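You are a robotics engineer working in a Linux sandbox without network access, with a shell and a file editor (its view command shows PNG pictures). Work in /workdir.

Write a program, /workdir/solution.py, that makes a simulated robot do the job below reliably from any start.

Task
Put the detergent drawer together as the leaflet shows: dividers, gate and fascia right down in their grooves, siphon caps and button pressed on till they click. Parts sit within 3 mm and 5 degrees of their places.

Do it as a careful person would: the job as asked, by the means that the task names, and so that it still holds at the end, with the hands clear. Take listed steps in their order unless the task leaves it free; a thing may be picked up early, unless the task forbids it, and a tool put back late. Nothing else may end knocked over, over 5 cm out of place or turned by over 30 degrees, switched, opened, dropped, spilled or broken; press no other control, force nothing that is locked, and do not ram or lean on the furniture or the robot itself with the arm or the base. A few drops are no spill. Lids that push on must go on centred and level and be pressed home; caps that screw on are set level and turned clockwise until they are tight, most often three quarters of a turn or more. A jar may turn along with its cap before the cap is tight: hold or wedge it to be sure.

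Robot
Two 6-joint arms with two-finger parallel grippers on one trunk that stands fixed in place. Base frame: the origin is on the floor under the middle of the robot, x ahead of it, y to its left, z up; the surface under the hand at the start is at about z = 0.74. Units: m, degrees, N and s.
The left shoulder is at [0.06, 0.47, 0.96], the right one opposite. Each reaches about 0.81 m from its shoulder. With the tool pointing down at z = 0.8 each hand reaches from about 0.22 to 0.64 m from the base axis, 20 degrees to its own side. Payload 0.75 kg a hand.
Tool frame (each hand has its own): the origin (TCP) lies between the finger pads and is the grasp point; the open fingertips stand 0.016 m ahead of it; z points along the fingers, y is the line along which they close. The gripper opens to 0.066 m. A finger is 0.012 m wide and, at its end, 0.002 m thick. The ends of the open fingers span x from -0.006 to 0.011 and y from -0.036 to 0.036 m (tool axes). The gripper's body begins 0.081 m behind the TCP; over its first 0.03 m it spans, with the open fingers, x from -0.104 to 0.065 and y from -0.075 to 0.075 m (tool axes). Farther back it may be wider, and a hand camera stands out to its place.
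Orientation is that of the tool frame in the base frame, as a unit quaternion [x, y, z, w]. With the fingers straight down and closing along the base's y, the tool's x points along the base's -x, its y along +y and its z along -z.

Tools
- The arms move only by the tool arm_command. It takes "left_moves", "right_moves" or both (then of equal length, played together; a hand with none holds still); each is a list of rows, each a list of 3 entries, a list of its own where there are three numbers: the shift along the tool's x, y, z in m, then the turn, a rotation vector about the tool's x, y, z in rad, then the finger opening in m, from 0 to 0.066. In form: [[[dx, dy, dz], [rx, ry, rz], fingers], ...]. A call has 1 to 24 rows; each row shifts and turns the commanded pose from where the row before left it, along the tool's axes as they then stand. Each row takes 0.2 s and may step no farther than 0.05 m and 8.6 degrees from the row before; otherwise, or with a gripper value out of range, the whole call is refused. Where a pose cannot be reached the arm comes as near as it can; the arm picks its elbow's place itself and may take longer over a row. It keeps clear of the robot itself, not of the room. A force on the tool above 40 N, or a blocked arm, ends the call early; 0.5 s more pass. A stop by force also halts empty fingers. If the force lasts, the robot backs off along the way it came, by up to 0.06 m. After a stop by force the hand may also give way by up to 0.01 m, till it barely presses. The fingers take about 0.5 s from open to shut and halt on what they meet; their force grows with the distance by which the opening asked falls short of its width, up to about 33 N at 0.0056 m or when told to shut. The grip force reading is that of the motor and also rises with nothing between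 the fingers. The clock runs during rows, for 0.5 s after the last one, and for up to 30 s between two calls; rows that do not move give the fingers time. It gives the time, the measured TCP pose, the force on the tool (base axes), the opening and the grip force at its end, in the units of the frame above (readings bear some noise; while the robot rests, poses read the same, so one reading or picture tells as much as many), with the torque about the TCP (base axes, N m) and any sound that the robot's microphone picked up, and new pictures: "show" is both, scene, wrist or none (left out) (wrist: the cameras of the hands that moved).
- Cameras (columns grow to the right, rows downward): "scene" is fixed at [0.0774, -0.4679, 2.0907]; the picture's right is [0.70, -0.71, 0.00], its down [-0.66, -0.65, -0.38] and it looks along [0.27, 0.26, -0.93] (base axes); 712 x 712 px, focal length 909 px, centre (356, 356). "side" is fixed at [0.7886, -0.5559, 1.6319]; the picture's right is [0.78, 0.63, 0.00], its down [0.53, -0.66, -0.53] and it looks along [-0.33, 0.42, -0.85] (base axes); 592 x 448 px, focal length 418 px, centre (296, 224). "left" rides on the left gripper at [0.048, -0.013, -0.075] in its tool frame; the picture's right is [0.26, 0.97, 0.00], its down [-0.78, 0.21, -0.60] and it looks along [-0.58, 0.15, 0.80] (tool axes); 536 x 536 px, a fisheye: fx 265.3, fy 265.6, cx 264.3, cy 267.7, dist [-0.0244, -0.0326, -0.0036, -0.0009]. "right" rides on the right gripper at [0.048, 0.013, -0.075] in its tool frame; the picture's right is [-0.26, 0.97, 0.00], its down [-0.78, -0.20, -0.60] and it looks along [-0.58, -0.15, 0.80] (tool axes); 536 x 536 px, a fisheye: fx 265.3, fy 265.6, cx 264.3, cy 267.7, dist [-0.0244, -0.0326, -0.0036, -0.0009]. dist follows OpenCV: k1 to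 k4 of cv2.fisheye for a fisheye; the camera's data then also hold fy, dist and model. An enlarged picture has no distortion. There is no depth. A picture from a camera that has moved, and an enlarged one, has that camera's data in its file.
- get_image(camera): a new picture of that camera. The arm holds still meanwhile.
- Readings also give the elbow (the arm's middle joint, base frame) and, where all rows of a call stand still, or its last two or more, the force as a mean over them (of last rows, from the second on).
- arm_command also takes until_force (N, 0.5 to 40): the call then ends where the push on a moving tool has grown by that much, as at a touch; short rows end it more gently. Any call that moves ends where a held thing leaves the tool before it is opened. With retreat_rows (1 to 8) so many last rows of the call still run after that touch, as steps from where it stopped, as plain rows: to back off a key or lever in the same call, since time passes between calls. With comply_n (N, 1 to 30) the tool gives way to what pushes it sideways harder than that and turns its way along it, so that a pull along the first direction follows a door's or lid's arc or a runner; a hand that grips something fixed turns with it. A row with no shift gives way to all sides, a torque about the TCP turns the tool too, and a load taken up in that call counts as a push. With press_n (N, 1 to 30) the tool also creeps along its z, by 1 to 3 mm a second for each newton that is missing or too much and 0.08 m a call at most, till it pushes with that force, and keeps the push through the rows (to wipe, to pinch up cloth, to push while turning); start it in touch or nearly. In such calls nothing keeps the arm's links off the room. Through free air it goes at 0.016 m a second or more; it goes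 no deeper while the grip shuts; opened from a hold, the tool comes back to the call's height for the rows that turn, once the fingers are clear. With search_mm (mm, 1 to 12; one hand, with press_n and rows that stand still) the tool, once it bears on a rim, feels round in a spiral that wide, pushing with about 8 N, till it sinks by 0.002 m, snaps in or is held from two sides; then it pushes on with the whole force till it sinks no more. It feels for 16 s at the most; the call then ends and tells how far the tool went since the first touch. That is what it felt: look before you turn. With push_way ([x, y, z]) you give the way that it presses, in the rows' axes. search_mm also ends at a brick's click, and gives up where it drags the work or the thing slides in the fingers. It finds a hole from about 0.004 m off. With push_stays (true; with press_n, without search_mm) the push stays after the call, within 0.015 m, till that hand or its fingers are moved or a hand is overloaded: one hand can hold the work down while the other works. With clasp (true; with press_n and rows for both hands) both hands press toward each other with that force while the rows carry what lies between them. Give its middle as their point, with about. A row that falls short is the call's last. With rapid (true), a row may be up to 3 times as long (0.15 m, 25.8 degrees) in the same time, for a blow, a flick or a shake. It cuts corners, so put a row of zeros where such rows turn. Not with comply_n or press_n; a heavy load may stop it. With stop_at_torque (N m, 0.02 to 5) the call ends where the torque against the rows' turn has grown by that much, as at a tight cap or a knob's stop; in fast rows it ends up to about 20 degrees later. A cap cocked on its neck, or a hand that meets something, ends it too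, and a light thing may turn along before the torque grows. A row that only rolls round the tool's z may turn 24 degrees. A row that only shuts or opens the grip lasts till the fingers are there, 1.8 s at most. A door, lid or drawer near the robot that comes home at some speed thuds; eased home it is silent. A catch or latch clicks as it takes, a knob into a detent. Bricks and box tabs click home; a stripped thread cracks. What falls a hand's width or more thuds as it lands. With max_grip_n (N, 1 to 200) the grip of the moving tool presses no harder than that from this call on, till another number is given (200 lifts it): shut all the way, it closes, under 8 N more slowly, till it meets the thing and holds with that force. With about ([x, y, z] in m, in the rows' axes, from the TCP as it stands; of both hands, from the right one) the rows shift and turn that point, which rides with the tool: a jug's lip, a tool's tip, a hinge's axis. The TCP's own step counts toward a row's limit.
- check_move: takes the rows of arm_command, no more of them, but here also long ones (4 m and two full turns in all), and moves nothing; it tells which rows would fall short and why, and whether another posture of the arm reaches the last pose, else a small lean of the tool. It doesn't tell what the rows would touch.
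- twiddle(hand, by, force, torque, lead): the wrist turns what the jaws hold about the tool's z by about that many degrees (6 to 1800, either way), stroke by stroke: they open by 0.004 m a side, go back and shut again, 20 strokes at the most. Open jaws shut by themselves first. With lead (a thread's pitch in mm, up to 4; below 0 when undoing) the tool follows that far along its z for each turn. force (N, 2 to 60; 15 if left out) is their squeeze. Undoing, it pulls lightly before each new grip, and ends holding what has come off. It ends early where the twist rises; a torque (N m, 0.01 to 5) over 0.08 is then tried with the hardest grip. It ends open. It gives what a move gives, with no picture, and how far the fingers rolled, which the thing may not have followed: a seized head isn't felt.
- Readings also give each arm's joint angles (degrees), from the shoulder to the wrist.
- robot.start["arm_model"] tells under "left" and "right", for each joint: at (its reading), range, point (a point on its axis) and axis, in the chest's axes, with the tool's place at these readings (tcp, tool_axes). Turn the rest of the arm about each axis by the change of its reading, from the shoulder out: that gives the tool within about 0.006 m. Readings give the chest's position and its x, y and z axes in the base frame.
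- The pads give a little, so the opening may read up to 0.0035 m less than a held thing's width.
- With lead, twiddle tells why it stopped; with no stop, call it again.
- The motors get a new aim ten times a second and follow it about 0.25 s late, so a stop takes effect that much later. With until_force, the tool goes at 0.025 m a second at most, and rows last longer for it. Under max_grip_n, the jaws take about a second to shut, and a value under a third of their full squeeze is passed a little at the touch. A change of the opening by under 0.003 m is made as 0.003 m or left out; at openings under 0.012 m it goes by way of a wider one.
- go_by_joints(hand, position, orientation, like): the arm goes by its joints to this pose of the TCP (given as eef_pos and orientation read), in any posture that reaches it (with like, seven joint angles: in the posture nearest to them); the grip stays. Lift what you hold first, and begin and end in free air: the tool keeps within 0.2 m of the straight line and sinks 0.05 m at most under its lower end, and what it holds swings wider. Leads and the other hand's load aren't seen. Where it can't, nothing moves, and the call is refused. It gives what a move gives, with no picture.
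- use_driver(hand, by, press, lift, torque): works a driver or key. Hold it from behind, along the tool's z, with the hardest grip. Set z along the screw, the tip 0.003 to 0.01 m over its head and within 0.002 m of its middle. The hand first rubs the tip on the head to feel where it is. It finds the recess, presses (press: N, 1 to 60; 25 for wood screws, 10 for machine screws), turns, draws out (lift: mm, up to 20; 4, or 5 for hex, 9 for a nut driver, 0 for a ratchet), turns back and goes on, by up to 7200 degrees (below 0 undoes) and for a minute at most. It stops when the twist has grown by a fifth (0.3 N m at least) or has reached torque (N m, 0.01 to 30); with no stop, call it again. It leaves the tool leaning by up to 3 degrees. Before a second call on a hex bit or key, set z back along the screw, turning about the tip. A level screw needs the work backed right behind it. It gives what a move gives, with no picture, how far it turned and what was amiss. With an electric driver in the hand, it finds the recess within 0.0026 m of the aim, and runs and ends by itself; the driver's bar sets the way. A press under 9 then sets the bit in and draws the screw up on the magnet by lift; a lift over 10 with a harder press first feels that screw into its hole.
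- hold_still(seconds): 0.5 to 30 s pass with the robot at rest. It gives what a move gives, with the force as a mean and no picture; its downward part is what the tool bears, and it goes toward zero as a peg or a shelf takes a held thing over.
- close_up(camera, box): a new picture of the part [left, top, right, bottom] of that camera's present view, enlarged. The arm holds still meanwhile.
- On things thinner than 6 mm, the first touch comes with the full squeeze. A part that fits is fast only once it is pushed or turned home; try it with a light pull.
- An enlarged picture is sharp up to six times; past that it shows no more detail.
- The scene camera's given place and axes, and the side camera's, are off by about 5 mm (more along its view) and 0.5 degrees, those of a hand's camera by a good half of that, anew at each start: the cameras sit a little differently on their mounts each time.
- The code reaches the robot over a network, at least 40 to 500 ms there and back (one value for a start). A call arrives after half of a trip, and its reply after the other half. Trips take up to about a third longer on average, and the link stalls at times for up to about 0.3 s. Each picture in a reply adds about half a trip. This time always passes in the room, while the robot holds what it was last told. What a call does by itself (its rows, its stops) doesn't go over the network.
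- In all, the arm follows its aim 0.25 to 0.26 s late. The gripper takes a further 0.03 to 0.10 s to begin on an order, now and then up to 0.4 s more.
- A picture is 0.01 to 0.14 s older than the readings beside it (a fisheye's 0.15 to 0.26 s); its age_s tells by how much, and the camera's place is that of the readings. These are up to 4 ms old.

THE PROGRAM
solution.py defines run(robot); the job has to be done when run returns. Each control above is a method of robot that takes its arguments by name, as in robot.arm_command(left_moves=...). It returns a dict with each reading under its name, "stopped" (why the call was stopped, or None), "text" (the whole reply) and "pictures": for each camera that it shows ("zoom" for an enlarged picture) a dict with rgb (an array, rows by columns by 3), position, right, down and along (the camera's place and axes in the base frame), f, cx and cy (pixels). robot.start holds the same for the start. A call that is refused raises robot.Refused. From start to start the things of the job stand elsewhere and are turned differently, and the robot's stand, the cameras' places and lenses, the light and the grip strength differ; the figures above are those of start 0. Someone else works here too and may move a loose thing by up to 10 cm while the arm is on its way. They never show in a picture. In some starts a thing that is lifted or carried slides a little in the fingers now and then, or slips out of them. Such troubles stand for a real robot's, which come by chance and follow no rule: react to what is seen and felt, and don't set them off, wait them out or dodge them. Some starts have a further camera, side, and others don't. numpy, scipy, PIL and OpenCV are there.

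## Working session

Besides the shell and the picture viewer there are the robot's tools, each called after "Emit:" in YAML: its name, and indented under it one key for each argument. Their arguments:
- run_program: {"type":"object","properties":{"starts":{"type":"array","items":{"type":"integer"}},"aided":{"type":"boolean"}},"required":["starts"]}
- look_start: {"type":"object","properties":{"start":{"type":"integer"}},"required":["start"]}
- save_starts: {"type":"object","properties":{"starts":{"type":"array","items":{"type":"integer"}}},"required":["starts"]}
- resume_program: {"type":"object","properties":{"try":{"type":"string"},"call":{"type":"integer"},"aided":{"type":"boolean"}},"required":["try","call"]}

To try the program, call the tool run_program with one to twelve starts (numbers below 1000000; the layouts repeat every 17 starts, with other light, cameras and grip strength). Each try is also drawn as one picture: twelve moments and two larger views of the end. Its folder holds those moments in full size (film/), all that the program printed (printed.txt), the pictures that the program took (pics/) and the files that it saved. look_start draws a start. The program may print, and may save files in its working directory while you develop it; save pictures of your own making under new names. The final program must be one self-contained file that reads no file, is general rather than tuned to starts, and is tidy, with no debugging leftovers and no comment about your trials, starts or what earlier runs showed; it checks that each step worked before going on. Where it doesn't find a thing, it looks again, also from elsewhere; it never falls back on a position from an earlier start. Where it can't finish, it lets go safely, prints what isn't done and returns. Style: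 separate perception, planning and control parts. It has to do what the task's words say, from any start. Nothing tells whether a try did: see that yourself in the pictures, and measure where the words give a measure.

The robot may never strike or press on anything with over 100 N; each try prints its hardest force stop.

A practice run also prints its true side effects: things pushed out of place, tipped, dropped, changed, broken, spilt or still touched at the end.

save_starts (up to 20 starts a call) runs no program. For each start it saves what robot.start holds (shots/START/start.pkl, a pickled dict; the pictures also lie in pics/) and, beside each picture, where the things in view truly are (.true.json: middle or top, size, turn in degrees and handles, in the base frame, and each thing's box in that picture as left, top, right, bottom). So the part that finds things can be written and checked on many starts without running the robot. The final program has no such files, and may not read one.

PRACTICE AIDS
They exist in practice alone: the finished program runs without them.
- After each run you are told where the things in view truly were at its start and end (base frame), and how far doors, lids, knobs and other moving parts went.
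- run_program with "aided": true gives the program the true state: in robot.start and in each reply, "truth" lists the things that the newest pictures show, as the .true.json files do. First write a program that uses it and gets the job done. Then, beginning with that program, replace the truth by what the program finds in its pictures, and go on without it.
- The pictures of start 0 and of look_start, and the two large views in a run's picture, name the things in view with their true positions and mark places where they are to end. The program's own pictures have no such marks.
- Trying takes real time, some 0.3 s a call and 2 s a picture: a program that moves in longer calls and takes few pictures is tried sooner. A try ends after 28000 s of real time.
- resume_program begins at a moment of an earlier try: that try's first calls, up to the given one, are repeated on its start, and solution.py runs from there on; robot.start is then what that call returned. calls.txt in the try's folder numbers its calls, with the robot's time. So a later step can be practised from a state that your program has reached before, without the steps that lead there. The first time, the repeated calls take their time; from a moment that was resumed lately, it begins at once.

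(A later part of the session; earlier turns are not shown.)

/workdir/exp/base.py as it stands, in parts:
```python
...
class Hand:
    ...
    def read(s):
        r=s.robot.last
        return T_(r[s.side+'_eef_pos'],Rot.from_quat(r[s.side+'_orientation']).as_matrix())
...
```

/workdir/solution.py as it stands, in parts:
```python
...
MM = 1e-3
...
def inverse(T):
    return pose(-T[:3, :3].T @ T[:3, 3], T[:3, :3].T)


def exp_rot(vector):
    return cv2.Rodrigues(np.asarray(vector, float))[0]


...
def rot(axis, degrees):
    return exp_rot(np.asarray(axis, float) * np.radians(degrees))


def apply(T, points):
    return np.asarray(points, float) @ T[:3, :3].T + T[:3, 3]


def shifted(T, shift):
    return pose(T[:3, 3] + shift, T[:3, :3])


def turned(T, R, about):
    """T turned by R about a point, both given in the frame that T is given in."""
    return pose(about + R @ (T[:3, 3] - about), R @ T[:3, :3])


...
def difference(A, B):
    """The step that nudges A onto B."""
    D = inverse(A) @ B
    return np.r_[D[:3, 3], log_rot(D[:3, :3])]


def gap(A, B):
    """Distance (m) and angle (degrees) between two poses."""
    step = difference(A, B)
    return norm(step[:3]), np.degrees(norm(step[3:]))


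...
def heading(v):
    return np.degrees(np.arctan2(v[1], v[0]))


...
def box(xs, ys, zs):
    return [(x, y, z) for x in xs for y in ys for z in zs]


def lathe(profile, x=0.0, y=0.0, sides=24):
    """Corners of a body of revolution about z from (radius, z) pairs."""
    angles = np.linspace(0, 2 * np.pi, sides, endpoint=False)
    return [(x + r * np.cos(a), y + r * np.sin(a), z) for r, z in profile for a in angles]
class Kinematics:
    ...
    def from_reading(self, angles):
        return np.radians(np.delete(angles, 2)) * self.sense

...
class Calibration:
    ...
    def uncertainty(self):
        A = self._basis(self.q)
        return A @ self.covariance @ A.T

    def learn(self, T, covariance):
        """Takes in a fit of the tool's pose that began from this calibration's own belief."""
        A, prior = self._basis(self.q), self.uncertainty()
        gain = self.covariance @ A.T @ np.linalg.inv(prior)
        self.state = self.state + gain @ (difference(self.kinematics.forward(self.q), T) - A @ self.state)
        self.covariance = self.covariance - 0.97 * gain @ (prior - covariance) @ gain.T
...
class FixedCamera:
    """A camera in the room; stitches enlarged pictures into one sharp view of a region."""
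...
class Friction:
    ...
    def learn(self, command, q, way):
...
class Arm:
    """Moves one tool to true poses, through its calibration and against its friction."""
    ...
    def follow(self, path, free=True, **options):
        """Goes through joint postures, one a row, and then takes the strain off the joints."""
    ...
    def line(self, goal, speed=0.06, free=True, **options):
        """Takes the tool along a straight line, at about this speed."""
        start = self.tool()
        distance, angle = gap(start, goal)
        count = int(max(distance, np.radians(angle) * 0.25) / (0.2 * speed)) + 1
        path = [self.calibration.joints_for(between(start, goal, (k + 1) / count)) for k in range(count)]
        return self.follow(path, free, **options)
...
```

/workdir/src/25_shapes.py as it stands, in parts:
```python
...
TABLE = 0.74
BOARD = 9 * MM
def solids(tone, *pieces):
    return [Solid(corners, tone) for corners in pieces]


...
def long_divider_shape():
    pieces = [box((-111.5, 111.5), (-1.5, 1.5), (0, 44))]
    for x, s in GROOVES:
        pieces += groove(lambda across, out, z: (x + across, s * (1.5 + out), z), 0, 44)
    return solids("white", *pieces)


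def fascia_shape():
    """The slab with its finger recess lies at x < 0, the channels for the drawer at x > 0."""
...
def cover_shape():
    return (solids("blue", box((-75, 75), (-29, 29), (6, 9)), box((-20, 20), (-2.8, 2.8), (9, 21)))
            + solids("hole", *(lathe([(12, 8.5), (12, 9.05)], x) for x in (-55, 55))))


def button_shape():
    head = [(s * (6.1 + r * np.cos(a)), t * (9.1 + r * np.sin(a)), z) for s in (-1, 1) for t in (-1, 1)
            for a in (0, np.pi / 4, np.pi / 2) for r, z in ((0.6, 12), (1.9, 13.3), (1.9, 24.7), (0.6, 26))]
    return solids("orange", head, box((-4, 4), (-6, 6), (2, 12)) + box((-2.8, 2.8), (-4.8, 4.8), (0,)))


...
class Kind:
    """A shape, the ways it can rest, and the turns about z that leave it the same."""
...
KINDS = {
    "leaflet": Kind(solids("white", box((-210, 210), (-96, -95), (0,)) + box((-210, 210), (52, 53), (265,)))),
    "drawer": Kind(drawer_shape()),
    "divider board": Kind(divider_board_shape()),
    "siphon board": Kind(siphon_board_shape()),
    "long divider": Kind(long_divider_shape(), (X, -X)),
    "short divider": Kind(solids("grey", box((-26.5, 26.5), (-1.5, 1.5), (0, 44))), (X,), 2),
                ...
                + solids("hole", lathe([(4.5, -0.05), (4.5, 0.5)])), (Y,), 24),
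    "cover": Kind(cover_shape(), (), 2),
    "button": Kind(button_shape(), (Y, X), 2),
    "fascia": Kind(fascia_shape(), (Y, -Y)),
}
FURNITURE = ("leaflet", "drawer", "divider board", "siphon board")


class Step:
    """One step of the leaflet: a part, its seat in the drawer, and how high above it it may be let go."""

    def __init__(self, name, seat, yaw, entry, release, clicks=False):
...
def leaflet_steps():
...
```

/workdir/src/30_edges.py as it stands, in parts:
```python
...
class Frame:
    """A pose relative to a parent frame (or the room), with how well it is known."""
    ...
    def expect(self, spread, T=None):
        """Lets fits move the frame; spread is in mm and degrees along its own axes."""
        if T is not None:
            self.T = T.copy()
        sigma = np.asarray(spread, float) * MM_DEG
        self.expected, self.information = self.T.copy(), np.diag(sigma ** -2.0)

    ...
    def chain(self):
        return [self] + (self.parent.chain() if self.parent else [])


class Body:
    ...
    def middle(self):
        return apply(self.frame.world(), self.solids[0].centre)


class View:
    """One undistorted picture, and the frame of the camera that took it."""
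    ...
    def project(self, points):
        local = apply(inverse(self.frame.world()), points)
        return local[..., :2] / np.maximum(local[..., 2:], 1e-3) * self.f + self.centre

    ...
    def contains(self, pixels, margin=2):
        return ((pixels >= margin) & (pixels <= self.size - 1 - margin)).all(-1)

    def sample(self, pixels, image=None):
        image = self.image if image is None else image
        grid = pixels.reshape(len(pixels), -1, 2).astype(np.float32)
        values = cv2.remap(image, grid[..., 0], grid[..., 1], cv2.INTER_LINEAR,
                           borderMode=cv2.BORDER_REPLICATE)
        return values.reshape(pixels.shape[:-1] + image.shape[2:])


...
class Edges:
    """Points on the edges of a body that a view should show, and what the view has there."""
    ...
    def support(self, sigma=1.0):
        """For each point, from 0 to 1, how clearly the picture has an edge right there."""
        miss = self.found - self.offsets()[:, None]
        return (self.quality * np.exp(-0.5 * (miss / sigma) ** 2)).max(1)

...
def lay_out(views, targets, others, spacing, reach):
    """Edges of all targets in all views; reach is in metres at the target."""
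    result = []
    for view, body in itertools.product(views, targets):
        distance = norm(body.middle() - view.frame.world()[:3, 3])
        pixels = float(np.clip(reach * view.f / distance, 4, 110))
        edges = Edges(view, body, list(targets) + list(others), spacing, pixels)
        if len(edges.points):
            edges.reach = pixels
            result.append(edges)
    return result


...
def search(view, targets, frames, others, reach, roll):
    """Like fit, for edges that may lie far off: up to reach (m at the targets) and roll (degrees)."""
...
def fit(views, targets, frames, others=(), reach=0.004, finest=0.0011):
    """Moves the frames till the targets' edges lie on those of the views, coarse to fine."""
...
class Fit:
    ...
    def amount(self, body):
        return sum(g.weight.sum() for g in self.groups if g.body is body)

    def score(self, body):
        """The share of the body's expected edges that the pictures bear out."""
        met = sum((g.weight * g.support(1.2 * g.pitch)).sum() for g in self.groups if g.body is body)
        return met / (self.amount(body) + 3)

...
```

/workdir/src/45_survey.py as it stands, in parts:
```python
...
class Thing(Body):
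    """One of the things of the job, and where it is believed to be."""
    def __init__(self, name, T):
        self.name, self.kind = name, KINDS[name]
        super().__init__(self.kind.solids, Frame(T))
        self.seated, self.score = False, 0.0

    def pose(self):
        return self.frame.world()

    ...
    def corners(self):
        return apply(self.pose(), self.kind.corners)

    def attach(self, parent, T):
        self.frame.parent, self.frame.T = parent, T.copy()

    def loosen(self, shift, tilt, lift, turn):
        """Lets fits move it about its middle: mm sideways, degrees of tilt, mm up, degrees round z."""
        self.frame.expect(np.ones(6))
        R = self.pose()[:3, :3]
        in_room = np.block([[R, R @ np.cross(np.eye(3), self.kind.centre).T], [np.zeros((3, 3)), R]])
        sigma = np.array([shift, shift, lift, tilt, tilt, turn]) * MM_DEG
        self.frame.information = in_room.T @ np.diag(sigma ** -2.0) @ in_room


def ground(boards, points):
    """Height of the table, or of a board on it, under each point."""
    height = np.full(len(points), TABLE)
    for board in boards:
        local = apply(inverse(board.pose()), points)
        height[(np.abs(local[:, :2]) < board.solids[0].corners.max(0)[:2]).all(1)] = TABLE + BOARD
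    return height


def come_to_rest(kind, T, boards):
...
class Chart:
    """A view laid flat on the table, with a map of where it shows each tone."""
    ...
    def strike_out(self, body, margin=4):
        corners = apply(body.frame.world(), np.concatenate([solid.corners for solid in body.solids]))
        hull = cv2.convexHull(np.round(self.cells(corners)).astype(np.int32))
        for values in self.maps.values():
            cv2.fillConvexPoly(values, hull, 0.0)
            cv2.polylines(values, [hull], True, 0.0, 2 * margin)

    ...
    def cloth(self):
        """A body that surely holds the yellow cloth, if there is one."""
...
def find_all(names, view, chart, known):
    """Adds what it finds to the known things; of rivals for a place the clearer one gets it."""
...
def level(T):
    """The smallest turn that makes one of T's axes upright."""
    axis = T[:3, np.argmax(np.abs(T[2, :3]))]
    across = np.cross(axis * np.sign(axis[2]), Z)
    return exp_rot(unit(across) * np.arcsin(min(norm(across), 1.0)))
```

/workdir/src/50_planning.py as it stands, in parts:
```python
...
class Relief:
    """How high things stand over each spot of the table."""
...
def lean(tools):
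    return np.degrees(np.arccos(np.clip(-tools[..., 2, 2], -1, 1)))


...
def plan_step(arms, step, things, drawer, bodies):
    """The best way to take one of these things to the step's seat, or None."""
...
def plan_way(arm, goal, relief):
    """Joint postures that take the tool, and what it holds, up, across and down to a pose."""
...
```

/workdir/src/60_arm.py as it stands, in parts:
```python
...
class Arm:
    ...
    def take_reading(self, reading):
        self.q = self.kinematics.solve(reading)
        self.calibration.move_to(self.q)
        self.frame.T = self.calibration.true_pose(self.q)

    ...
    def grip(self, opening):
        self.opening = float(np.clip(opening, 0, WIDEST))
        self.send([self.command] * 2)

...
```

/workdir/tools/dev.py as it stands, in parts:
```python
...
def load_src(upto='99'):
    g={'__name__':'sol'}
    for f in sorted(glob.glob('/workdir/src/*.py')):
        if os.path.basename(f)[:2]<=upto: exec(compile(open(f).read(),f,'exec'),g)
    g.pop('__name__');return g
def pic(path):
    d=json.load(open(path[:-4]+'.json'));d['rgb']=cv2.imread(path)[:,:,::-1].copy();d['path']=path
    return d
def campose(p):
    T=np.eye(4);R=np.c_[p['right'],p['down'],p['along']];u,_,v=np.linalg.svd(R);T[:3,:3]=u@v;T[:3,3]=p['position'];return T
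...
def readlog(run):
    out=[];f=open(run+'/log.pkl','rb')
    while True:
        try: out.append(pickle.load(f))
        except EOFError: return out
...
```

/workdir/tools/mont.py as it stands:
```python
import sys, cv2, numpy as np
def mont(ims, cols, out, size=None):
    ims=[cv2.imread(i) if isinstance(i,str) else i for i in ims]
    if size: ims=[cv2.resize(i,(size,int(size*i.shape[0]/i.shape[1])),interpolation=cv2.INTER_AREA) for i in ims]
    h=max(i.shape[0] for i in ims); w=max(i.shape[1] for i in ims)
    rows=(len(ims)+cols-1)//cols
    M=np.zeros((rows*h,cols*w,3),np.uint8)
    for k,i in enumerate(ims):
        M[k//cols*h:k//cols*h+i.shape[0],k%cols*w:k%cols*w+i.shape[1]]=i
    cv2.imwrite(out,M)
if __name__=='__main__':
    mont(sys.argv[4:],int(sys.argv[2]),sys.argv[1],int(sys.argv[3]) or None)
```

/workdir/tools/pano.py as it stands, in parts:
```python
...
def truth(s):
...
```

```bash
cd /workdir && python3 - <<'E'
p='/workdir/src/45_survey.py';s=open(p).read()
a=s.index('    def loosen(');b=s.index('def ground(')
s=s[:a]+'''    def loosen(self, shift, tilt, lift, turn):
        """Lets fits move it about its middle: mm sideways, degrees of tilt, mm up, degrees round z."""
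        self.loosen_about(pose(self.middle()), (shift, shift, lift, tilt, tilt, turn))

    def loosen_about(self, pivot, spread):
        """Lets fits move it, by so many mm and degrees, along and about the axes of a pose."""
        self.frame.expect(np.ones(6))
        R, arm = pivot[:3, :3].T @ self.pose()[:3, :3], apply(inverse(self.pose()), pivot[:3, 3])
        at_pivot = np.block([[R, R @ np.cross(np.eye(3), arm).T], [np.zeros((3, 3)), R]])
        self.frame.information = at_pivot.T @ np.diag((np.array(spread) * MM_DEG) ** -2.0) @ at_pivot

    def square_up(self):
        """A round thing that lies is rolled, in the mind only, till its y is level."""
        if self.kind.turns > 4 and abs(self.pose()[2, 2]) < 0.8:
            self.frame.T = self.frame.T @ pose(rotation=rot(Z, heading(self.pose()[2, :2])))


'''+s[b:]
open(p,'w').write(s)
E
cat > src/47_world.py <<'E'
# ======================================================================================
# Perception: keeping track of everything
# ======================================================================================

class Trouble(Exception):
    """A step did not go as planned."""


def cube(middle, half):
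    return middle + np.array(box(*[(-half, half)] * 3))


class World:
    """The things on the table, as the fixed cameras and the hands' cameras show them."""

    REGION = np.array(box((0.2, 0.72), (-0.62, 0.48), (TABLE + BOARD,)))

    def __init__(self, robot):
        self.camera = FixedCamera(robot, "scene")
        self.things, self.cloth, self.edge = [], None, None

    def named(self, name):
        return [thing for thing in self.things if thing.name == name]

    @property
    def drawer(self):
        return self.named("drawer")[0]

    @property
    def boards(self):
        return [thing for thing in self.things if thing.kind.tone == "wood"]

    def obstacles(self):
        return [thing for thing in self.things if not thing.held] + ([self.cloth] if self.cloth else [])

    def survey(self, parts):
        """Finds the furniture and these loose parts from above, with the arms out of the way."""
        view = self.camera.view(self.REGION)
        chart, found = Chart(view), []
        find_all(FURNITURE[:3], view, chart, found)
        if self.edge is None:
            for thing in found:
                thing.loosen(15, 0.02, 0.02, 3)
            fit([view], found, [view.frame] + [thing.frame for thing in found], reach=0.003)
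            chart = Chart(view)
            chart.strike_out(found[0])
            self.edge, self.cloth = chart.edge, chart.cloth()
        if self.cloth:
            chart.strike_out(self.cloth)
        find_all([name for name in KINDS for _ in range((list(FURNITURE[3:]) + parts).count(name))], view, chart, found)
        self.things = found
        for thing in found:
            thing.square_up()
        note("survey", [(t.name, round(t.score, 2)) for t in found])  #DEV

    def look(self, arm, points, sought=None, checked=None):
        """Fits the tool and the things in view to a picture from the hand.

        A thing that is sought may have been moved; one that is checked may stand off its seat.
        """
        view, reading = arm.camera.view(points, arm.width)
        arm.take_reading(reading)
        tool, doubt = arm.frame, arm.calibration.uncertainty()
        tool.expected, tool.information = tool.T.copy(), np.linalg.inv(doubt)
        seen = [thing for thing in self.things if thing.name != "leaflet"
                and view.contains(view.project(apply(thing.pose(), thing.kind.skin)), -20).sum() > 4]
        standing = [thing for thing in seen if not thing.held]
        movable = [thing for thing in seen if not thing.seated or thing is checked]
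        if not standing:
            return None
        distance = min(norm(thing.middle() - view.frame.world()[:3, 3]) for thing in standing)
        shift, turn = np.sqrt(np.diag(doubt).reshape(2, 3).max(1))
        reach = 3 * np.hypot(shift, turn * distance)
        if reach > 0.006:
            search(view, standing, [tool], seen, reach, np.degrees(2.5 * turn))
        if sought in standing:
            sought.loosen(15, 0.05, 0.1, 8) if sought.name in FURNITURE else sought.loosen(15, 3, 1, 8)
            search(view, self.with_parts(sought), [sought.frame], seen, 0.02, 12)
        for thing in movable:
            self._loosen(thing, tool, thing is sought or thing is checked)
        outcome = fit([view], seen, [tool] + [thing.frame for thing in movable], (), 0.003, 0.0008)
        for thing in seen:
            thing.score = outcome.score(thing)
        if max(thing.score for thing in standing) > 0.3:
            arm.calibration.learn(tool.T, outcome.covariance[:6, :6])
        show(view, outcome, arm, seen)  #DEV
        return outcome

    def with_parts(self, thing):
        return [other for other in self.things if thing.frame in other.frame.chain()]

    @staticmethod
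    def _loosen(thing, tool, unsure):
        if thing.held:
            thing.loosen_about(tool.T @ pose(FINGERTIP - 0.007 * Z), (1.5, 0.5, 1.5, 1.5, 3, 1.5))
        elif thing.kind.tone == "wood":
            thing.loosen(0.5, 0.05, 0.1, 0.2)
        elif thing.name == "drawer":
            thing.loosen(5 if unsure else 2, 0.05, 0.1, 3 if unsure else 1)
        elif thing.seated:
            thing.loosen(1, 2, 5, 1)
        else:
            thing.loosen(5 if unsure else 1.5, 2, 0.7, 4 if unsure else 2)
E
python3 - <<'E'
p='/workdir/src/25_shapes.py';s=open(p).read()
s=s.replace('FURNITURE = ("leaflet", "drawer", "divider board", "siphon board")','FURNITURE = ("drawer", "siphon board", "divider board", "leaflet")')
import re
a=s.index('    "long divider": Kind(');b=s.index('}\nFURNITURE')
s=s[:a]+'''    "cover": Kind(cover_shape(), (), 2),
    "gate": Kind(solids("blue", box((-26.5, 26.5), (-1.5, 1.5), (0, 40)), box((-11, 11), (-1.5, 1.5), (40, 54))),
                 (X,), 2),
    "cap": Kind(solids("green", lathe([(8, 0), (8, 38.5), (6.5, 40)]))
                + solids("hole", lathe([(4.5, -0.05), (4.5, 0.5)])), (Y,), 24),
    "button": Kind(button_shape(), (Y, X), 2),
    "fascia": Kind(fascia_shape(), (Y, -Y)),
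    "long divider": Kind(long_divider_shape(), (X, -X)),
    "short divider": Kind(solids("grey", box((-26.5, 26.5), (-1.5, 1.5), (0, 44))), (X,), 2),
'''+s[b:]
open(p,'w').write(s)
p='/workdir/src/45_survey.py';s=open(p).read()
s=s.replace("self.seated, self.score = False, 0.0","self.seated, self.held, self.score = False, False, 0.0")
open(p,'w').write(s)
p='/workdir/src/30_edges.py';s=open(p).read()
s=s.replace("Edges(view, body, list(targets) + list(others), spacing, pixels)","Edges(view, body, dict.fromkeys([*targets, *others]), spacing, pixels)")
open(p,'w').write(s)
E
cat > src/05_dev.py <<'E'
import pickle as _pickle, time as _time  #DEV
np.set_printoptions(precision=2, suppress=True, linewidth=200)  #DEV
_dev = dict(n=0, calls=0, f=None, on=False, t=0)  #DEV
def note(*words):  #DEV
    if _dev['on']:  #DEV
        _dev['f'] = _dev['f'] or open('notes.txt', 'w')  #DEV
        print('[%d %ds]' % (_dev['calls'], _dev['t']), *words, file=_dev['f'], flush=True)  #DEV
def show(view, outcome, arm, seen):  #DEV
    if not _dev['on']: return  #DEV
    _dev['n'] += 1; k = 1.5 if view.size[0] < 800 else 1  #DEV
    im = cv2.resize(np.clip(view.rgb[:, :, ::-1], 0, 255).astype(np.uint8), None, fx=k, fy=k, interpolation=cv2.INTER_CUBIC)  #DEV
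    for g in outcome.groups:  #DEV
        for p, q in zip(view.project(apply(g.body.frame.world(), g.points)), g.support(1.2 * g.pitch)):  #DEV
            cv2.circle(im, tuple(int(v) for v in ((p + 0.5) * k - 0.5) * 16), 18, (0, 200, 0) if q > 0.4 else (0, 0, 255), -1, cv2.LINE_AA, 4)  #DEV
    cv2.putText(im, '%d c%d' % (_dev['n'], _dev['calls']), (5, 25), 0, 0.9, (255, 0, 255), 2)  #DEV
    cv2.imwrite('look%03d.jpg' % _dev['n'], im)  #DEV
    _pickle.dump(dict(call=_dev['calls'], things=[(t.name, t.pose(), t.held, t.seated) for t in seen], camera=view.frame.world(), tool=arm and arm.tool(), width=arm and arm.width, f=view.f, centre=view.centre), open('look%03d.pkl' % _dev['n'], 'wb'))  #DEV
    note('look', _dev['n'], arm and difference(arm.frame.expected, arm.frame.T) / MM_DEG, ' '.join('%s:%.2f' % (t.name[:5], t.score) for t in seen if outcome.amount(t) > 8))  #DEV
class Log:  #DEV
    def __init__(s, robot):  #DEV
        s.r = robot; s.start = robot.start; s.Refused = robot.Refused; s.f = open('log.pkl', 'wb'); _dev['on'] = True  #DEV
        s.dump('start', {}, robot.start)  #DEV
    def dump(s, name, kw, r):  #DEV
        d = dict(r); d['pictures'] = {k: {a: b for a, b in v.items() if a != 'rgb'} for k, v in r.get('pictures', {}).items()}  #DEV
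        _pickle.dump((name, kw, d, _time.time()), s.f); s.f.flush(); _dev['t'] = r.get('time', _dev['t'])  #DEV
    def __getattr__(s, name):  #DEV
        def f(**kw):  #DEV
            r = getattr(s.r, name)(**kw); _dev['calls'] += 1; s.dump(name, kw, r)  #DEV
            return r  #DEV
        return f  #DEV
E
cat > src/70_job.py <<'E'
# ======================================================================================
# Control: the job
# ======================================================================================

class Job:
    def __init__(self, robot):
        self.robot, self.world = robot, World(robot)
        self.arms = [Arm(robot, "left"), Arm(robot, "right")]
        self.steps = leaflet_steps()

    def go(self, arm, goal):
        if not arm.follow(plan_way(arm, goal, Relief(self.world.obstacles()))):
            raise Trouble("the arm was stopped on its way")

    def park(self, arm):
        if gap(arm.tool(), arm.rest)[0] > 0.03:
            self.go(arm, arm.rest)

    def find_mount(self, arm):
        views, widths = [], []
        for opening in (0.02, 0.045):
            arm.grip(opening)
            views.append(arm.camera.view(apply(arm.tool(), box((-0.02, 0.02), (-0.035, 0.035), (0, 0.02))), arm.width)[0])
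            widths.append(arm.width)
        arm.camera.find_mount(views, widths)

    def take(self, plan):
        arm, thing, world = plan.arm, plan.thing, self.world
        arm.grip(plan.width + ROOM_TO_TAKE)
        pads = lambda: apply(thing.pose() @ plan.grip, FINGERTIP)
        arm.line(shifted(thing.pose() @ plan.grip, 0.028 * Z))
        world.look(arm, cube(pads(), 0.035), sought=thing)
        for _ in range(3):
            arm.line(thing.pose() @ plan.grip, 0.04)
            world.look(arm, cube(pads(), 0.03))
            miss = difference(arm.tool() @ pose(FINGERTIP), thing.pose() @ plan.grip @ pose(FINGERTIP)) / MM_DEG
            note("take miss", miss)  #DEV
            if np.abs(miss[:3]).max() < 1.8:
                break
        arm.grip(0)
        note("gripped", arm.width, arm.reply[arm.side + "_grip_force"])  #DEV
        held = inverse(arm.tool()) @ thing.pose()
        pad, planned = FINGERTIP - 0.007 * Z, inverse(plan.grip)
        held = turned(held, exp_rot(np.cross(held[:3, :3] @ plan.grip[:3, 1], Y)), pad)
        held = shifted(held, -Y * apply(held, apply(plan.grip, pad))[1])
        thing.attach(arm.frame, held)
        thing.held, arm.holds = True, thing
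        arm.line(shifted(arm.tool(), 0.04 * Z), 0.04)
        world.look(arm, thing.corners())
        note("in hand", difference(held, thing.frame.T) / MM_DEG, arm.width)  #DEV

    def approach(self, step):
        world = self.world
        plan = plan_step(self.arms, step, [t for t in world.named(step.name) if not t.seated], world.drawer, world.obstacles())
        arm, thing = plan.arm, plan.thing
        for other in self.arms:
            if other is not arm:
                self.park(other)
        arm.grip(WIDEST)
        self.go(arm, shifted(thing.pose() @ plan.grip, 0.07 * Z))
        world.look(arm, cube(thing.middle(), 0.1), sought=thing)
        thing.square_up()
        plan = plan_step([arm], step, [thing], world.drawer, world.obstacles())
        note("plan", step.name, arm.side, round(plan.quality, 2), "lean", lean(thing.pose() @ plan.grip).round(), plan.grip[:3, 3] / MM, "rise", plan.rise)  #DEV
        self.go(arm, shifted(thing.pose() @ plan.grip, 0.07 * Z))
        return plan
E
cat > exp/e11.py <<'E'
def run(robot):
    robot=Log(robot);J=Job(robot);W=J.world
    for a in J.arms: J.find_mount(a);J.park(a)
    W.survey([s.name for s in J.steps])
    st=J.steps[0];plan=J.approach(st);J.take(plan);arm,thing=plan.arm,plan.thing
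    goal=lambda h: shifted(W.drawer.pose()@plan.goal,Z*h)@inverse(thing.frame.T)
    J.go(arm,goal(st.entry+.03))
    W.look(arm,np.vstack([thing.corners(),W.drawer.corners()]),sought=W.drawer)
    for k in range(3):
        arm.aim(goal(st.entry+.005),thing.frame.T[:3,3],.0005)
        W.look(arm,thing.corners())
        note('rel',difference(shifted(W.drawer.pose()@plan.goal,Z*(st.entry+.005)),thing.pose())/MM_DEG)
E
cat > tools/mk.sh <<'E'
#!/bin/bash
# dev build: src + experiment
cd /workdir; for f in src/*.py $1; do cat $f; echo; echo; done > solution.py; python3 -c "import ast;ast.parse(open('solution.py').read())"
E
chmod +x tools/mk.sh; tools/mk.sh exp/e11.py
cat > exp/plan0.py <<'E'
import sys,time;sys.path.insert(0,'tools')
from dev import *
globals().update(load_src())
class R: pass
r=R();r.start=pickle.load(open('shots/0/start.pkl','rb'))
arms=[Arm(r,'left'),Arm(r,'right')]
for a in arms: print(a.camera.nominal[:3,3],a.kinematics.from_reading(r.start[a.side+'_joint angles'])-a.q)
for run in sorted(glob.glob('runs/013_*/found.pkl')):
    things=[Thing(n,T) for n,T in pickle.load(open(run,'rb'))];D=things[0];o=[];t0=time.time()
    for t in things: t.square_up()
    for st in leaflet_steps():
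        c=[t for t in things if t.name==st.name and not t.seated]
        p=plan_step(arms,st,c,D,things)
        o.append(st.name[:3]+(':%s%.1f/%d/%d'%(p.arm.side[0],p.quality,lean(p.thing.pose()@p.grip),p.rise/MM) if p else ':--'))
        if c: t=p.thing if p else c[0];t.attach(D.frame,st.seat);t.seated=True
    print(run[9:16],D.pose()[:2,3].round(2),int(heading(D.pose()[:,0])),' '.join(o),'%.1fs'%(time.time()-t0))
E
python3 exp/plan0.py
```

```text
[ 0.05 -0.01 -0.08] [-0.  0. -0. -0.  0.  0.]
[ 0.05  0.01 -0.07] [-0. -0.  0.  0. -0.  0.]
start17 [ 0.49 -0.17] 8 lon:r-1.1/1/0 sho:-- sho:-- gat:-- cap:r-4.2/37/12 cap:-- cov:r-3.0/20/0 but:-- fas:-- 2.1s
start18 [ 0.47 -0.04] 58 lon:r-2.0/15/0 sho:l-2.2/30/0 sho:l-2.0/15/0 gat:l-4.3/37/0 cap:r-3.6/36/12 cap:r-11.8/46/17 cov:r-5.0/28/0 but:-- fas:-- 2.4s
start19 [ 0.5  -0.12] -17 lon:r-1.3/15/0 sho:-- sho:-- gat:-- cap:r-2.8/43/4 cap:r-3.6/43/3 cov:r-3.0/38/0 but:r-1.9/6/0 fas:-- 2.5s
start21 [ 0.47 -0.04] -137 lon:r-1.2/14/0 sho:l-4.6/36/1 sho:l-6.7/36/1 gat:l-1.8/22/0 cap:r-3.5/45/10 cap:r-3.4/43/7 cov:r-4.2/5/0 but:r-9.3/22/2 fas:l-3.2/30/0 2.4s
start22 [ 0.51 -0.1 ] -155 lon:r-2.2/6/0 sho:-- sho:-- gat:l-4.7/45/1 cap:r-3.8/37/12 cap:r-6.5/43/8 cov:r-3.2/20/0 but:-- fas:-- 2.2s
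start23 [ 0.46 -0.02] -157 lon:r-1.3/15/0 sho:l-3.7/30/3 sho:-- gat:l-1.5/22/0 cap:r-3.6/37/9 cap:r-4.9/29/11 cov:r-2.9/20/0 but:-- fas:-- 2.0s
start24 [ 0.45 -0.02] 7 lon:r-3.1/0/0 sho:l-1.3/15/0 sho:l-3.6/21/0 gat:l-2.7/37/0 cap:r-2.9/35/4 cap:r-9.2/52/10 cov:r-3.4/37/0 but:-- fas:l-1.4/22/0 2.4s
start25 [ 0.44 -0.  ] -99 lon:r-1.4/14/0 sho:l-1.8/21/0 sho:l-5.2/36/5 gat:l-1.3/14/0 cap:r-3.7/43/12 cap:r-3.4/44/3 cov:r-2.8/36/0 but:r-2.8/36/0 fas:l-1.9/7/0 2.5s
start26 [ 0.43 -0.04] 8 lon:r-1.3/15/0 sho:l-1.3/15/0 sho:l-3.2/22/0 gat:l-2.6/37/0 cap:r-3.5/44/12 cap:r-12.4/44/18 cov:r-2.7/35/0 but:-- fas:l-1.4/22/0 2.3s
start27 [0.51 0.02] -89 lon:r-3.3/29/0 sho:l-3.4/23/0 sho:-- gat:l-2.0/22/0 cap:r-4.5/37/11 cap:r-3.6/44/5 cov:r-4.7/42/0 but:-- fas:l-1.7/14/0 5.7s
start31 [ 0.55 -0.12] -164 lon:r-1.5/14/0 sho:-- sho:-- gat:-- cap:r-1.6/15/3 cap:-- cov:r-3.0/21/0 but:-- fas:-- 5.7s
```

Emit:
run_program:
  starts: [0,8]

```text
start 0: the program crashed; ended at 21 s after 11 calls; force stops 0; side effects: none; picture: runs/014_start0/film.png
truly, at the start (base frame, m): detergent drawer middle [0.49, -0.169, 0.764], turned 8.0 degrees; long divider middle [0.589, -0.429, 0.771], turned -89.0 degrees; short divider middle [0.52, 0.149, 0.771], turned -93.0 degrees; short divider middle [0.517, 0.084, 0.771], turned -93.0 degrees; liquid gate middle [0.408, 0.121, 0.776], turned -93.0 degrees; softener cover middle [0.509, -0.43, 0.759], turned -89.0 degrees; drawer fascia middle [0.473, 0.219, 0.784], turned -93.0 degrees; siphon cap middle [0.454, -0.34, 0.757], turned 35.0 degrees; siphon cap middle [0.428, -0.386, 0.757], turned -33.0 degrees; release button middle [0.367, -0.494, 0.748], turned -157.0 degrees; divider board middle [0.47, 0.156, 0.75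], turned -93.0 degrees; siphon board middle [0.504, -0.43, 0.751], turned -89.0 degrees; drawer leaflet middle [0.742, -0.03, 0.873], turned -88.0 degrees
truly, at the end (base frame, m): detergent drawer middle [0.49, -0.169, 0.764], turned 8.0 degrees; long divider middle [0.589, -0.429, 0.771], turned -89.0 degrees; short divider middle [0.52, 0.149, 0.771], turned -93.0 degrees; short divider middle [0.517, 0.084, 0.771], turned -93.0 degrees; liquid gate middle [0.408, 0.121, 0.776], turned -93.0 degrees; softener cover middle [0.509, -0.43, 0.759], turned -89.0 degrees; drawer fascia middle [0.473, 0.219, 0.784], turned -93.0 degrees; siphon cap middle [0.454, -0.34, 0.757], turned 35.0 degrees; siphon cap middle [0.428, -0.386, 0.757], turned -33.0 degrees; release button middle [0.367, -0.494, 0.748], turned -157.0 degrees
Traceback (most recent call last):
  File "solution.py", line 1787, in run
    for a in J.arms: J.find_mount(a);J.park(a)
                                     ~~~~~~^^^
  File "solution.py", line 1733, in park
    self.go(arm, arm.rest)
    ~~~~~~~^^^^^^^^^^^^^^^
  File "solution.py", line 1729, in go
    raise Trouble("the arm was stopped on its way")
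<run_path>.Trouble: the arm was stopped on its way

start 8: the program crashed; ended at 14 s after 9 calls; force stops 0; side effects: none; picture: runs/014_start8/film.png
truly, at the start (base frame, m): detergent drawer middle [0.449, -0.004, 0.764], turned -99.0 degrees; long divider middle [0.477, -0.29, 0.771], turned -88.0 degrees; short divider middle [0.42, 0.249, 0.771], turned -89.0 degrees; short divider middle [0.421, 0.184, 0.771], turned -89.0 degrees; liquid gate middle [0.31, 0.215, 0.776], turned -89.0 degrees; softener cover middle [0.393, -0.221, 0.759], turned 90.0 degrees; drawer fascia middle [0.369, 0.316, 0.784], turned -89.0 degrees; siphon cap middle [0.295, -0.18, 0.757], turned -47.0 degrees; siphon cap middle [0.296, -0.282, 0.757], turned 143.0 degrees; release button middle [0.404, -0.403, 0.757], turned -68.0 degrees; divider board middle [0.37, 0.254, 0.75], turned -89.0 degrees; drawer leaflet middle [0.679, 0.007, 0.873], turned -92.0 degrees; yellow t-shirt middle [0.625, 0.514, 0.775], its own corners (two of the hem, then the upper outer ends) [[0.63, 0.594, 0.742], [0.648, 0.518, 0.741], [0.527, 0.497, 0.741], [0.698, 0.574, 0.743]], the middle of its top edge [0.572, 0.422, 0.742], 17% lying open; siphon board middle [0.392, -0.293, 0.751], turned -88.0 degrees
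truly, at the end (base frame, m): detergent drawer middle [0.449, -0.004, 0.764], turned -99.0 degrees; long divider middle [0.477, -0.29, 0.771], turned -88.0 degrees; short divider middle [0.42, 0.249, 0.771], turned -89.0 degrees; short divider middle [0.421, 0.184, 0.771], turned -89.0 degrees; liquid gate middle [0.31, 0.215, 0.776], turned -89.0 degrees; softener cover middle [0.393, -0.221, 0.759], turned 90.0 degrees; drawer fascia middle [0.369, 0.316, 0.784], turned -89.0 degrees; siphon cap middle [0.295, -0.18, 0.757], turned -47.0 degrees; siphon cap middle [0.296, -0.282, 0.757], turned 143.0 degrees; release button middle [0.404, -0.403, 0.757], turned -68.0 degrees; siphon board middle [0.392, -0.293, 0.751], turned -88.0 degrees
Traceback (most recent call last):
  File "solution.py", line 1787, in run
    for a in J.arms: J.find_mount(a);J.park(a)
                                     ~~~~~~^^^
  File "solution.py", line 1733, in park
    self.go(arm, arm.rest)
    ~~~~~~~^^^^^^^^^^^^^^^
  File "solution.py", line 1728, in go
    if not arm.follow(plan_way(arm, goal, Relief(self.world.obstacles()))):
                      ~~~~~~~~^^^^^^^^^^^^^^^^^^^^^^^^^^^^^^^^^^^^^^^^^^^
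  File "solution.py", line 1578, in plan_way
    return (upright(start, first) if height > start[2, 3] else []) + across + (
                                     ^^^^^^
UnboundLocalError: cannot access local variable 'height' where it is not associated with a value
```

```bash
cd /workdir && cat runs/014_start0/notes.txt runs/014_start8/notes.txt; python3 - <<'E'
import sys;sys.path.insert(0,'tools')
from dev import *
log=readlog('runs/014_start0')
n,kw,r,t=log[-1];print(r['text'][:900]);print(np.array([np.r_[np.array(a)*1000,np.degrees(b)] for a,b,c in kw['right_moves']]).round(1))
E
```

```text
[4 3s] mount left 0.98 [-1.99 -0.51 -3.74  0.12 -0.07 -0.1 ]
[10 15s] mount right 0.97 [ 2.04  3.04  4.28  0.24 -0.19  0.02]
[11 21s] stopped right stopped in row 19 (right hand): the arm was blocked; the commanded pose is now the measured one [1.  0.2 0.6]
[4 3s] mount left 0.96 [-0.17 -0.84  4.57  0.18 -0.12 -0.01]
[9 12s] mount right 0.96 [ 0.83  2.5   1.12  0.08 -0.07  0.1 ]
time: 21.2
left_eef_pos: [0.1746, 0.7124, 1.0744]
left_orientation: [-0.54, 0.842, -0.013, -0.001]
left_wrist_force: [-0.9, -0.4, -0.7]
left_wrist_torque: [0.13, -0.05, -0.01]
left_width: 0.0448
left_grip_force: 0.0
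left_joint angles: [-65.7, -16.6, 0.0, 104.7, 1.2, 92.8, -0.4]
left_elbow: [0.0479, 0.4441, 1.2651]
right_eef_pos: [0.2734, -0.6542, 1.0716]
right_orientation: [0.289, 0.957, 0.026, -0.001]
right_wrist_force: [1.0, 0.2, 0.6]
right_wrist_torque: [0.07, 0.13, -0.01]
right_width: 0.0448
right_grip_force: 0.0
right_joint angles: [-42.6, -13.7, 0.0, 102.6, 2.6, 92.5, -8.9]
right_elbow: [0.05, -0.4609, 1.266]
right joints allow a turn about the tool's z of: [180.0, -160.0]
chest position: [-0.0003, -0.0001, 0.96]
chest axes: [[1.0, -0.0003, 0.0001], [0.0003, 1.0, 0.0], [-0.0001, 0.0, 1.0]]
stops so far: 1
stopped in row 19 (right hand): the arm was blocked; the commanded pose is no
[[  1.4  -2.2  -4.7  -0.3  -0.4  -0. ]
 [-20.2 -39.4  -6.7  -0.1  -0.    3.6]
 [-18.8 -38.9  -5.5  -0.   -0.    3.6]
 [-16.6 -39.   -5.2  -0.   -0.    3.6]
 [-14.5 -39.   -5.   -0.   -0.    3.6]
 [-12.4 -38.8  -4.7  -0.   -0.    3.6]
 [-10.3 -38.5  -4.5  -0.   -0.    3.6]
 [ -8.3 -38.2  -4.3  -0.   -0.    3.6]
 [ -6.3 -37.7  -4.   -0.   -0.    3.6]
 [ -4.4 -37.1  -3.8  -0.   -0.1   3.6]
 [ -2.6 -36.4  -3.5   0.   -0.1   3.6]
 [ -0.8 -35.6  -3.3   0.   -0.1   3.6]
 [  0.9 -34.7  -3.    0.   -0.1   3.6]
 [  2.5 -33.8  -2.8   0.   -0.1   3.6]
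 [  4.  -32.7  -2.5   0.   -0.1   3.6]
 [  5.5 -31.6  -2.3   0.   -0.1   3.6]
 [  6.8 -30.5  -2.    0.1  -0.1   3.6]
 [  8.1 -29.2  -1.7   0.1  -0.1   3.6]
 [  9.3 -27.9  -1.5   0.1  -0.1   3.6]
 [  0.   -0.    0.    0.    0.    0. ]
 [ -0.    0.    0.    0.    0.    0. ]
 [ -4.1  -0.1   1.4   0.2   0.2   0.1]]
```

View /workdir/runs/014_start0/film.png

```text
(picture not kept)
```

```bash
cd /workdir && cat runs/014_start0/calls.txt | cut -c1-200; python3 - <<'E'
import sys;sys.path.insert(0,'tools')
from dev import *
log=readlog('runs/014_start0')
print(log[-1][2]['text'][-400:])
for n,kw,r,t in log:
    if 'time' in r: print(n,r['time'],r['right_joint angles'],r['left_joint angles'])
E
```

```text
1 1.6 s arm_command
2 2.0 s close_up
3 3.7 s arm_command
4 4.2 s close_up
5 10.3 s arm_command
6 11.5 s arm_command
7 13.4 s arm_command
8 13.9 s close_up
9 15.7 s arm_command
10 16.1 s close_up
11 21.2 s arm_command
 0.0
right_joint angles: [-42.6, -13.7, 0.0, 102.6, 2.6, 92.5, -8.9]
right_elbow: [0.05, -0.4609, 1.266]
right joints allow a turn about the tool's z of: [180.0, -160.0]
chest position: [-0.0003, -0.0001, 0.96]
chest axes: [[1.0, -0.0003, 0.0001], [0.0003, 1.0, 0.0], [-0.0001, 0.0, 1.0]]
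stops so far: 1
stopped in row 19 (right hand): the arm was blocked; the commanded pose is now the measured one
start 0.0 [42.2, 13.4, 0.0, 81.6, 0.0, 85.8, 42.0] [60.5, 15.7, 0.0, 70.4, 0.0, 94.9, 60.2]
arm_command 1.6 [42.2, 13.5, 0.0, 81.6, 0.0, 85.8, 42.0] [60.5, 15.7, 0.0, 70.4, 0.1, 95.0, 60.3]
arm_command 3.7 [42.2, 13.5, 0.0, 81.6, 0.0, 85.9, 42.0] [60.5, 15.7, 0.0, 70.4, 0.0, 94.9, 60.3]
arm_command 10.3 [42.2, 13.5, 0.0, 81.6, 0.0, 85.9, 42.0] [-65.5, -16.8, 0.0, 104.8, 1.1, 92.8, -0.3]
arm_command 11.5 [42.2, 13.5, 0.0, 81.6, 0.0, 85.9, 42.0] [-65.5, -16.6, 0.0, 104.8, 1.2, 92.7, -0.3]
arm_command 13.4 [42.2, 13.5, 0.0, 81.6, 0.0, 85.9, 42.0] [-65.6, -16.6, 0.0, 104.8, 1.2, 92.7, -0.4]
arm_command 15.7 [42.2, 13.5, 0.0, 81.6, 0.0, 85.9, 42.0] [-65.6, -16.6, 0.0, 104.8, 1.2, 92.8, -0.4]
arm_command 21.2 [-42.6, -13.7, 0.0, 102.6, 2.6, 92.5, -8.9] [-65.7, -16.6, 0.0, 104.7, 1.2, 92.8, -0.4]
```

```bash
cd /workdir && python3 - <<'E'
import sys;sys.path.insert(0,'tools')
from dev import *
for run in sorted(glob.glob('runs/01[23]_*')):
    try: log=readlog(run)
    except Exception as e: continue
    L=[l for l in log if l[0]=='arm_command']
    print(run,[l[2]['stopped'] and l[2]['stopped'][:45] for l in L],L[-1][2]['right_eef_pos'],L[-1][2]['right_joint angles'],L[-1][2]['left_joint angles'][0])
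E
ls runs/014_start0/film; rm -f view/a.png; python3 - <<'E'
import sys;sys.path.insert(0,'/workdir/tools')
from dev import *
ims=[cv2.imread(f'/workdir/shots/{s}/pics/000_{c}.png') for s,c in ((0,'side'),(2,'scene'),(5,'scene'),(14,'scene'))]
ims=[cv2.resize(i,(int(i.shape[1]*500/i.shape[0]),500)) for i in ims if i is not None]
cv2.imwrite('/workdir/view/a.png',np.hstack(ims))
E
```

```text
runs/012_start22 [None, None, 'stopped in row 24 (right hand): the arm was b'] [0.2945, -0.6426, 1.0713] [-38.1, -11.5, 0.0, 100.5, 2.6, 93.2, -3.7] -65.0
runs/013_start17 [None, None, 'stopped in row 24 (right hand): the arm was b'] [0.2873, -0.652, 1.0687] [-40.4, -11.5, 0.0, 101.1, 2.5, 92.6, -6.0] -65.7
runs/013_start18 [None, 'stopped in row 23 (right hand): the arm was b'] [0.3361, -0.6114, 1.0844] [-29.0, -8.1, 0.0, 94.6, 3.1, 95.2, 3.7] -65.6
runs/013_start19 [None, 'stopped in row 22 (right hand): the arm was b'] [0.2998, -0.6463, 1.0615] [-38.0, -10.4, 0.0, 101.4, 2.5, 91.0, -5.1] -65.8
00_0s.png
01_0s.png
02_10s.png
03_10s.png
04_10s.png
05_16s.png
06_16s.png
07_21s.png
08_21s.png
09_21s.png
10_21s.png
11_21s.pngTraceback (most recent call last):
  File "<stdin>", line 7, in <module>
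IndexError: list index out of range
```

View /workdir/view/a.png

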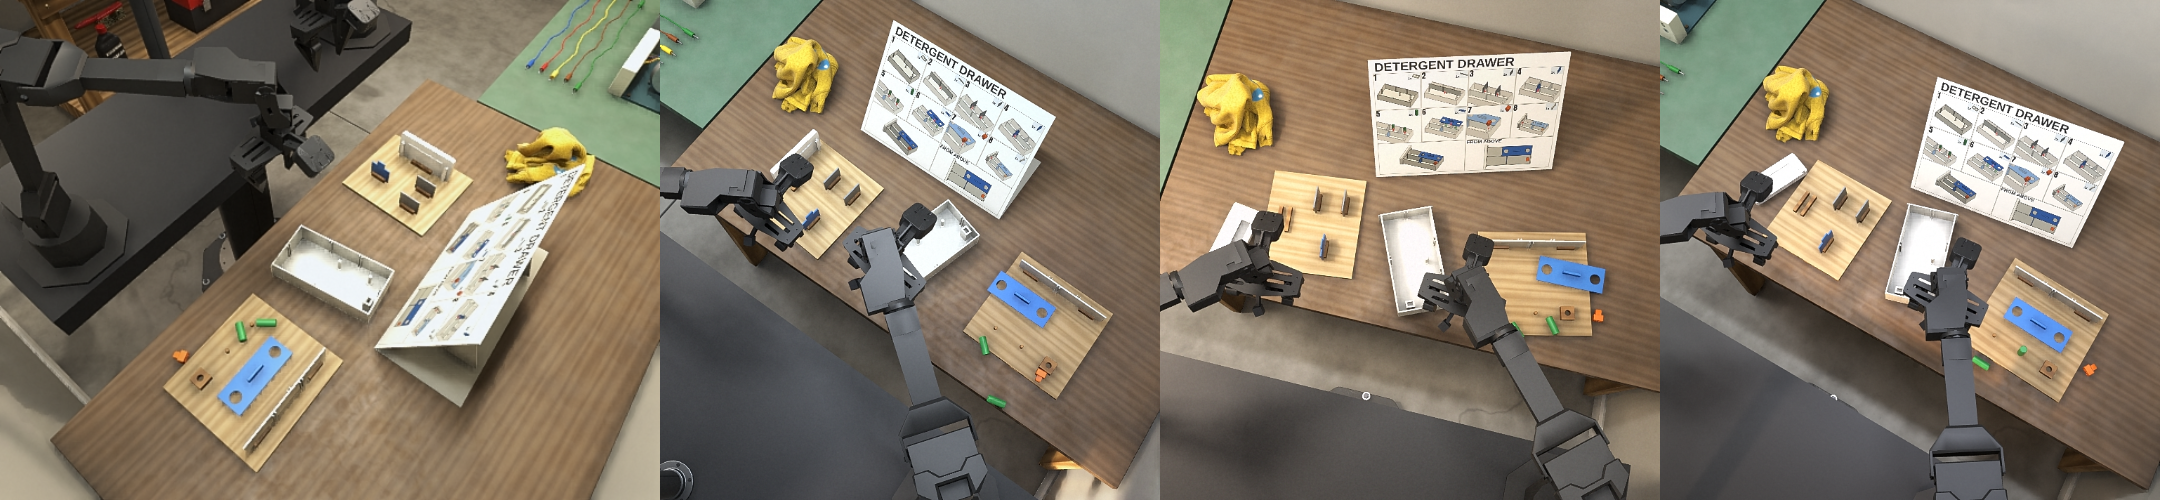

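```bash
cd /workdir
cat > exp/wall.py <<'E'
import sys,time;sys.path.insert(0,'tools')
from pano import *
for s in range(17):
    p=pic(f'shots/{s}/pics/000_scene.png');v=View(p,Frame(campose(p)))
    Chart.LOW,Chart.HIGH=np.array([.1,-.9]),np.array([.95,.8])
    c=Chart(v);m=(c.maps['yellow']>-1)
    x,y=np.meshgrid(np.arange(.36,.9,.002),np.arange(-.9,.8,.002))
    px=v.project(np.stack([x,y,x*0+.74],-1));im=v.sample(px)+6;seen=v.contains(px)
    r,g,b=np.moveaxis(im,-1,0);wood=(b<.76*r)&(g<.9*r)&seen
    share=wood.sum(1)/np.maximum(seen.sum(1),1);ok=seen.sum(1)>10;ys=y[:,0]
    good=ys[ok&(share>.5)];tr=truth(s)
    right=min(t['centre'][1]-(max(t['size'][:2])/2) for t in tr if t['kind'] not in('leaflet',))
    sh=[t['centre'][1] for t in tr if 'shirt' in t['kind']]
    print(s,'table y %.3f..%.3f'%(good.min(),good.max()),'seen %.2f..%.2f'%(ys[ok].min(),ys[ok].max()),'rightmost %.3f'%right,sh,[t['centre'][1] for t in tr if t['kind']=='siphon board'])
E
python3 exp/wall.py
```

```text
0 table y -0.744..0.538 seen -0.79..0.80 rightmost -0.555 [] [-0.43]
1 table y -0.682..0.594 seen -0.72..0.80 rightmost -0.463 [] [-0.338]Traceback (most recent call last):
  File "/workdir/exp/wall.py", line 12, in <module>
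    right=min(t['centre'][1]-(max(t['size'][:2])/2) for t in tr if t['kind'] not in('leaflet',))
  File "/workdir/exp/wall.py", line 12, in <genexpr>
    right=min(t['centre'][1]-(max(t['size'][:2])/2) for t in tr if t['kind'] not in('leaflet',))
                                  ~^^^^^^^^
KeyError: 'size'
```

```bash
cd /workdir && sed -i "s/max(t\['size'\]\[:2\])/max(t.get('size',[.25,.25])[:2])/" exp/wall.py && python3 exp/wall.py
```

```text
0 table y -0.744..0.538 seen -0.79..0.80 rightmost -0.555 [] [-0.43]
1 table y -0.682..0.594 seen -0.72..0.80 rightmost -0.463 [] [-0.338]
2 table y -0.738..0.530 seen -0.79..0.80 rightmost -0.553 [] [-0.428]
3 table y -0.794..0.472 seen -0.82..0.67 rightmost -0.568 [] [-0.437]
4 table y -0.700..0.572 seen -0.75..0.80 rightmost -0.490 [] [-0.33]
5 table y -0.656..0.536 seen -0.66..0.65 rightmost -0.528 [] [-0.363]
6 table y 0.480..0.494 seen -0.65..0.80 rightmost -0.488 [] [-0.315]
7 table y -0.584..0.644 seen -0.58..0.80 rightmost -0.432 [] [-0.307]
8 table y -0.590..0.594 seen -0.59..0.59 rightmost -0.418 [0.514] [-0.293]
9 table y -0.592..0.594 seen -0.59..0.59 rightmost -0.431 [] [-0.306]
10 table y -0.548..0.618 seen -0.55..0.79 rightmost -0.388 [] [-0.258]
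11 table y -0.682..0.584 seen -0.68..0.80 rightmost -0.520 [] [-0.338]
12 table y -0.734..0.576 seen -0.73..0.80 rightmost -0.490 [0.464] [-0.365]
13 table y -0.656..0.566 seen -0.67..0.80 rightmost -0.470 [] [-0.313]
14 table y -0.784..0.486 seen -0.79..0.80 rightmost -0.595 [] [-0.437]
15 table y -0.740..0.530 seen -0.81..0.80 rightmost -0.533 [] [-0.401]
16 table y -0.654..0.486 seen -0.65..0.77 rightmost -0.563 [] [-0.438]
```

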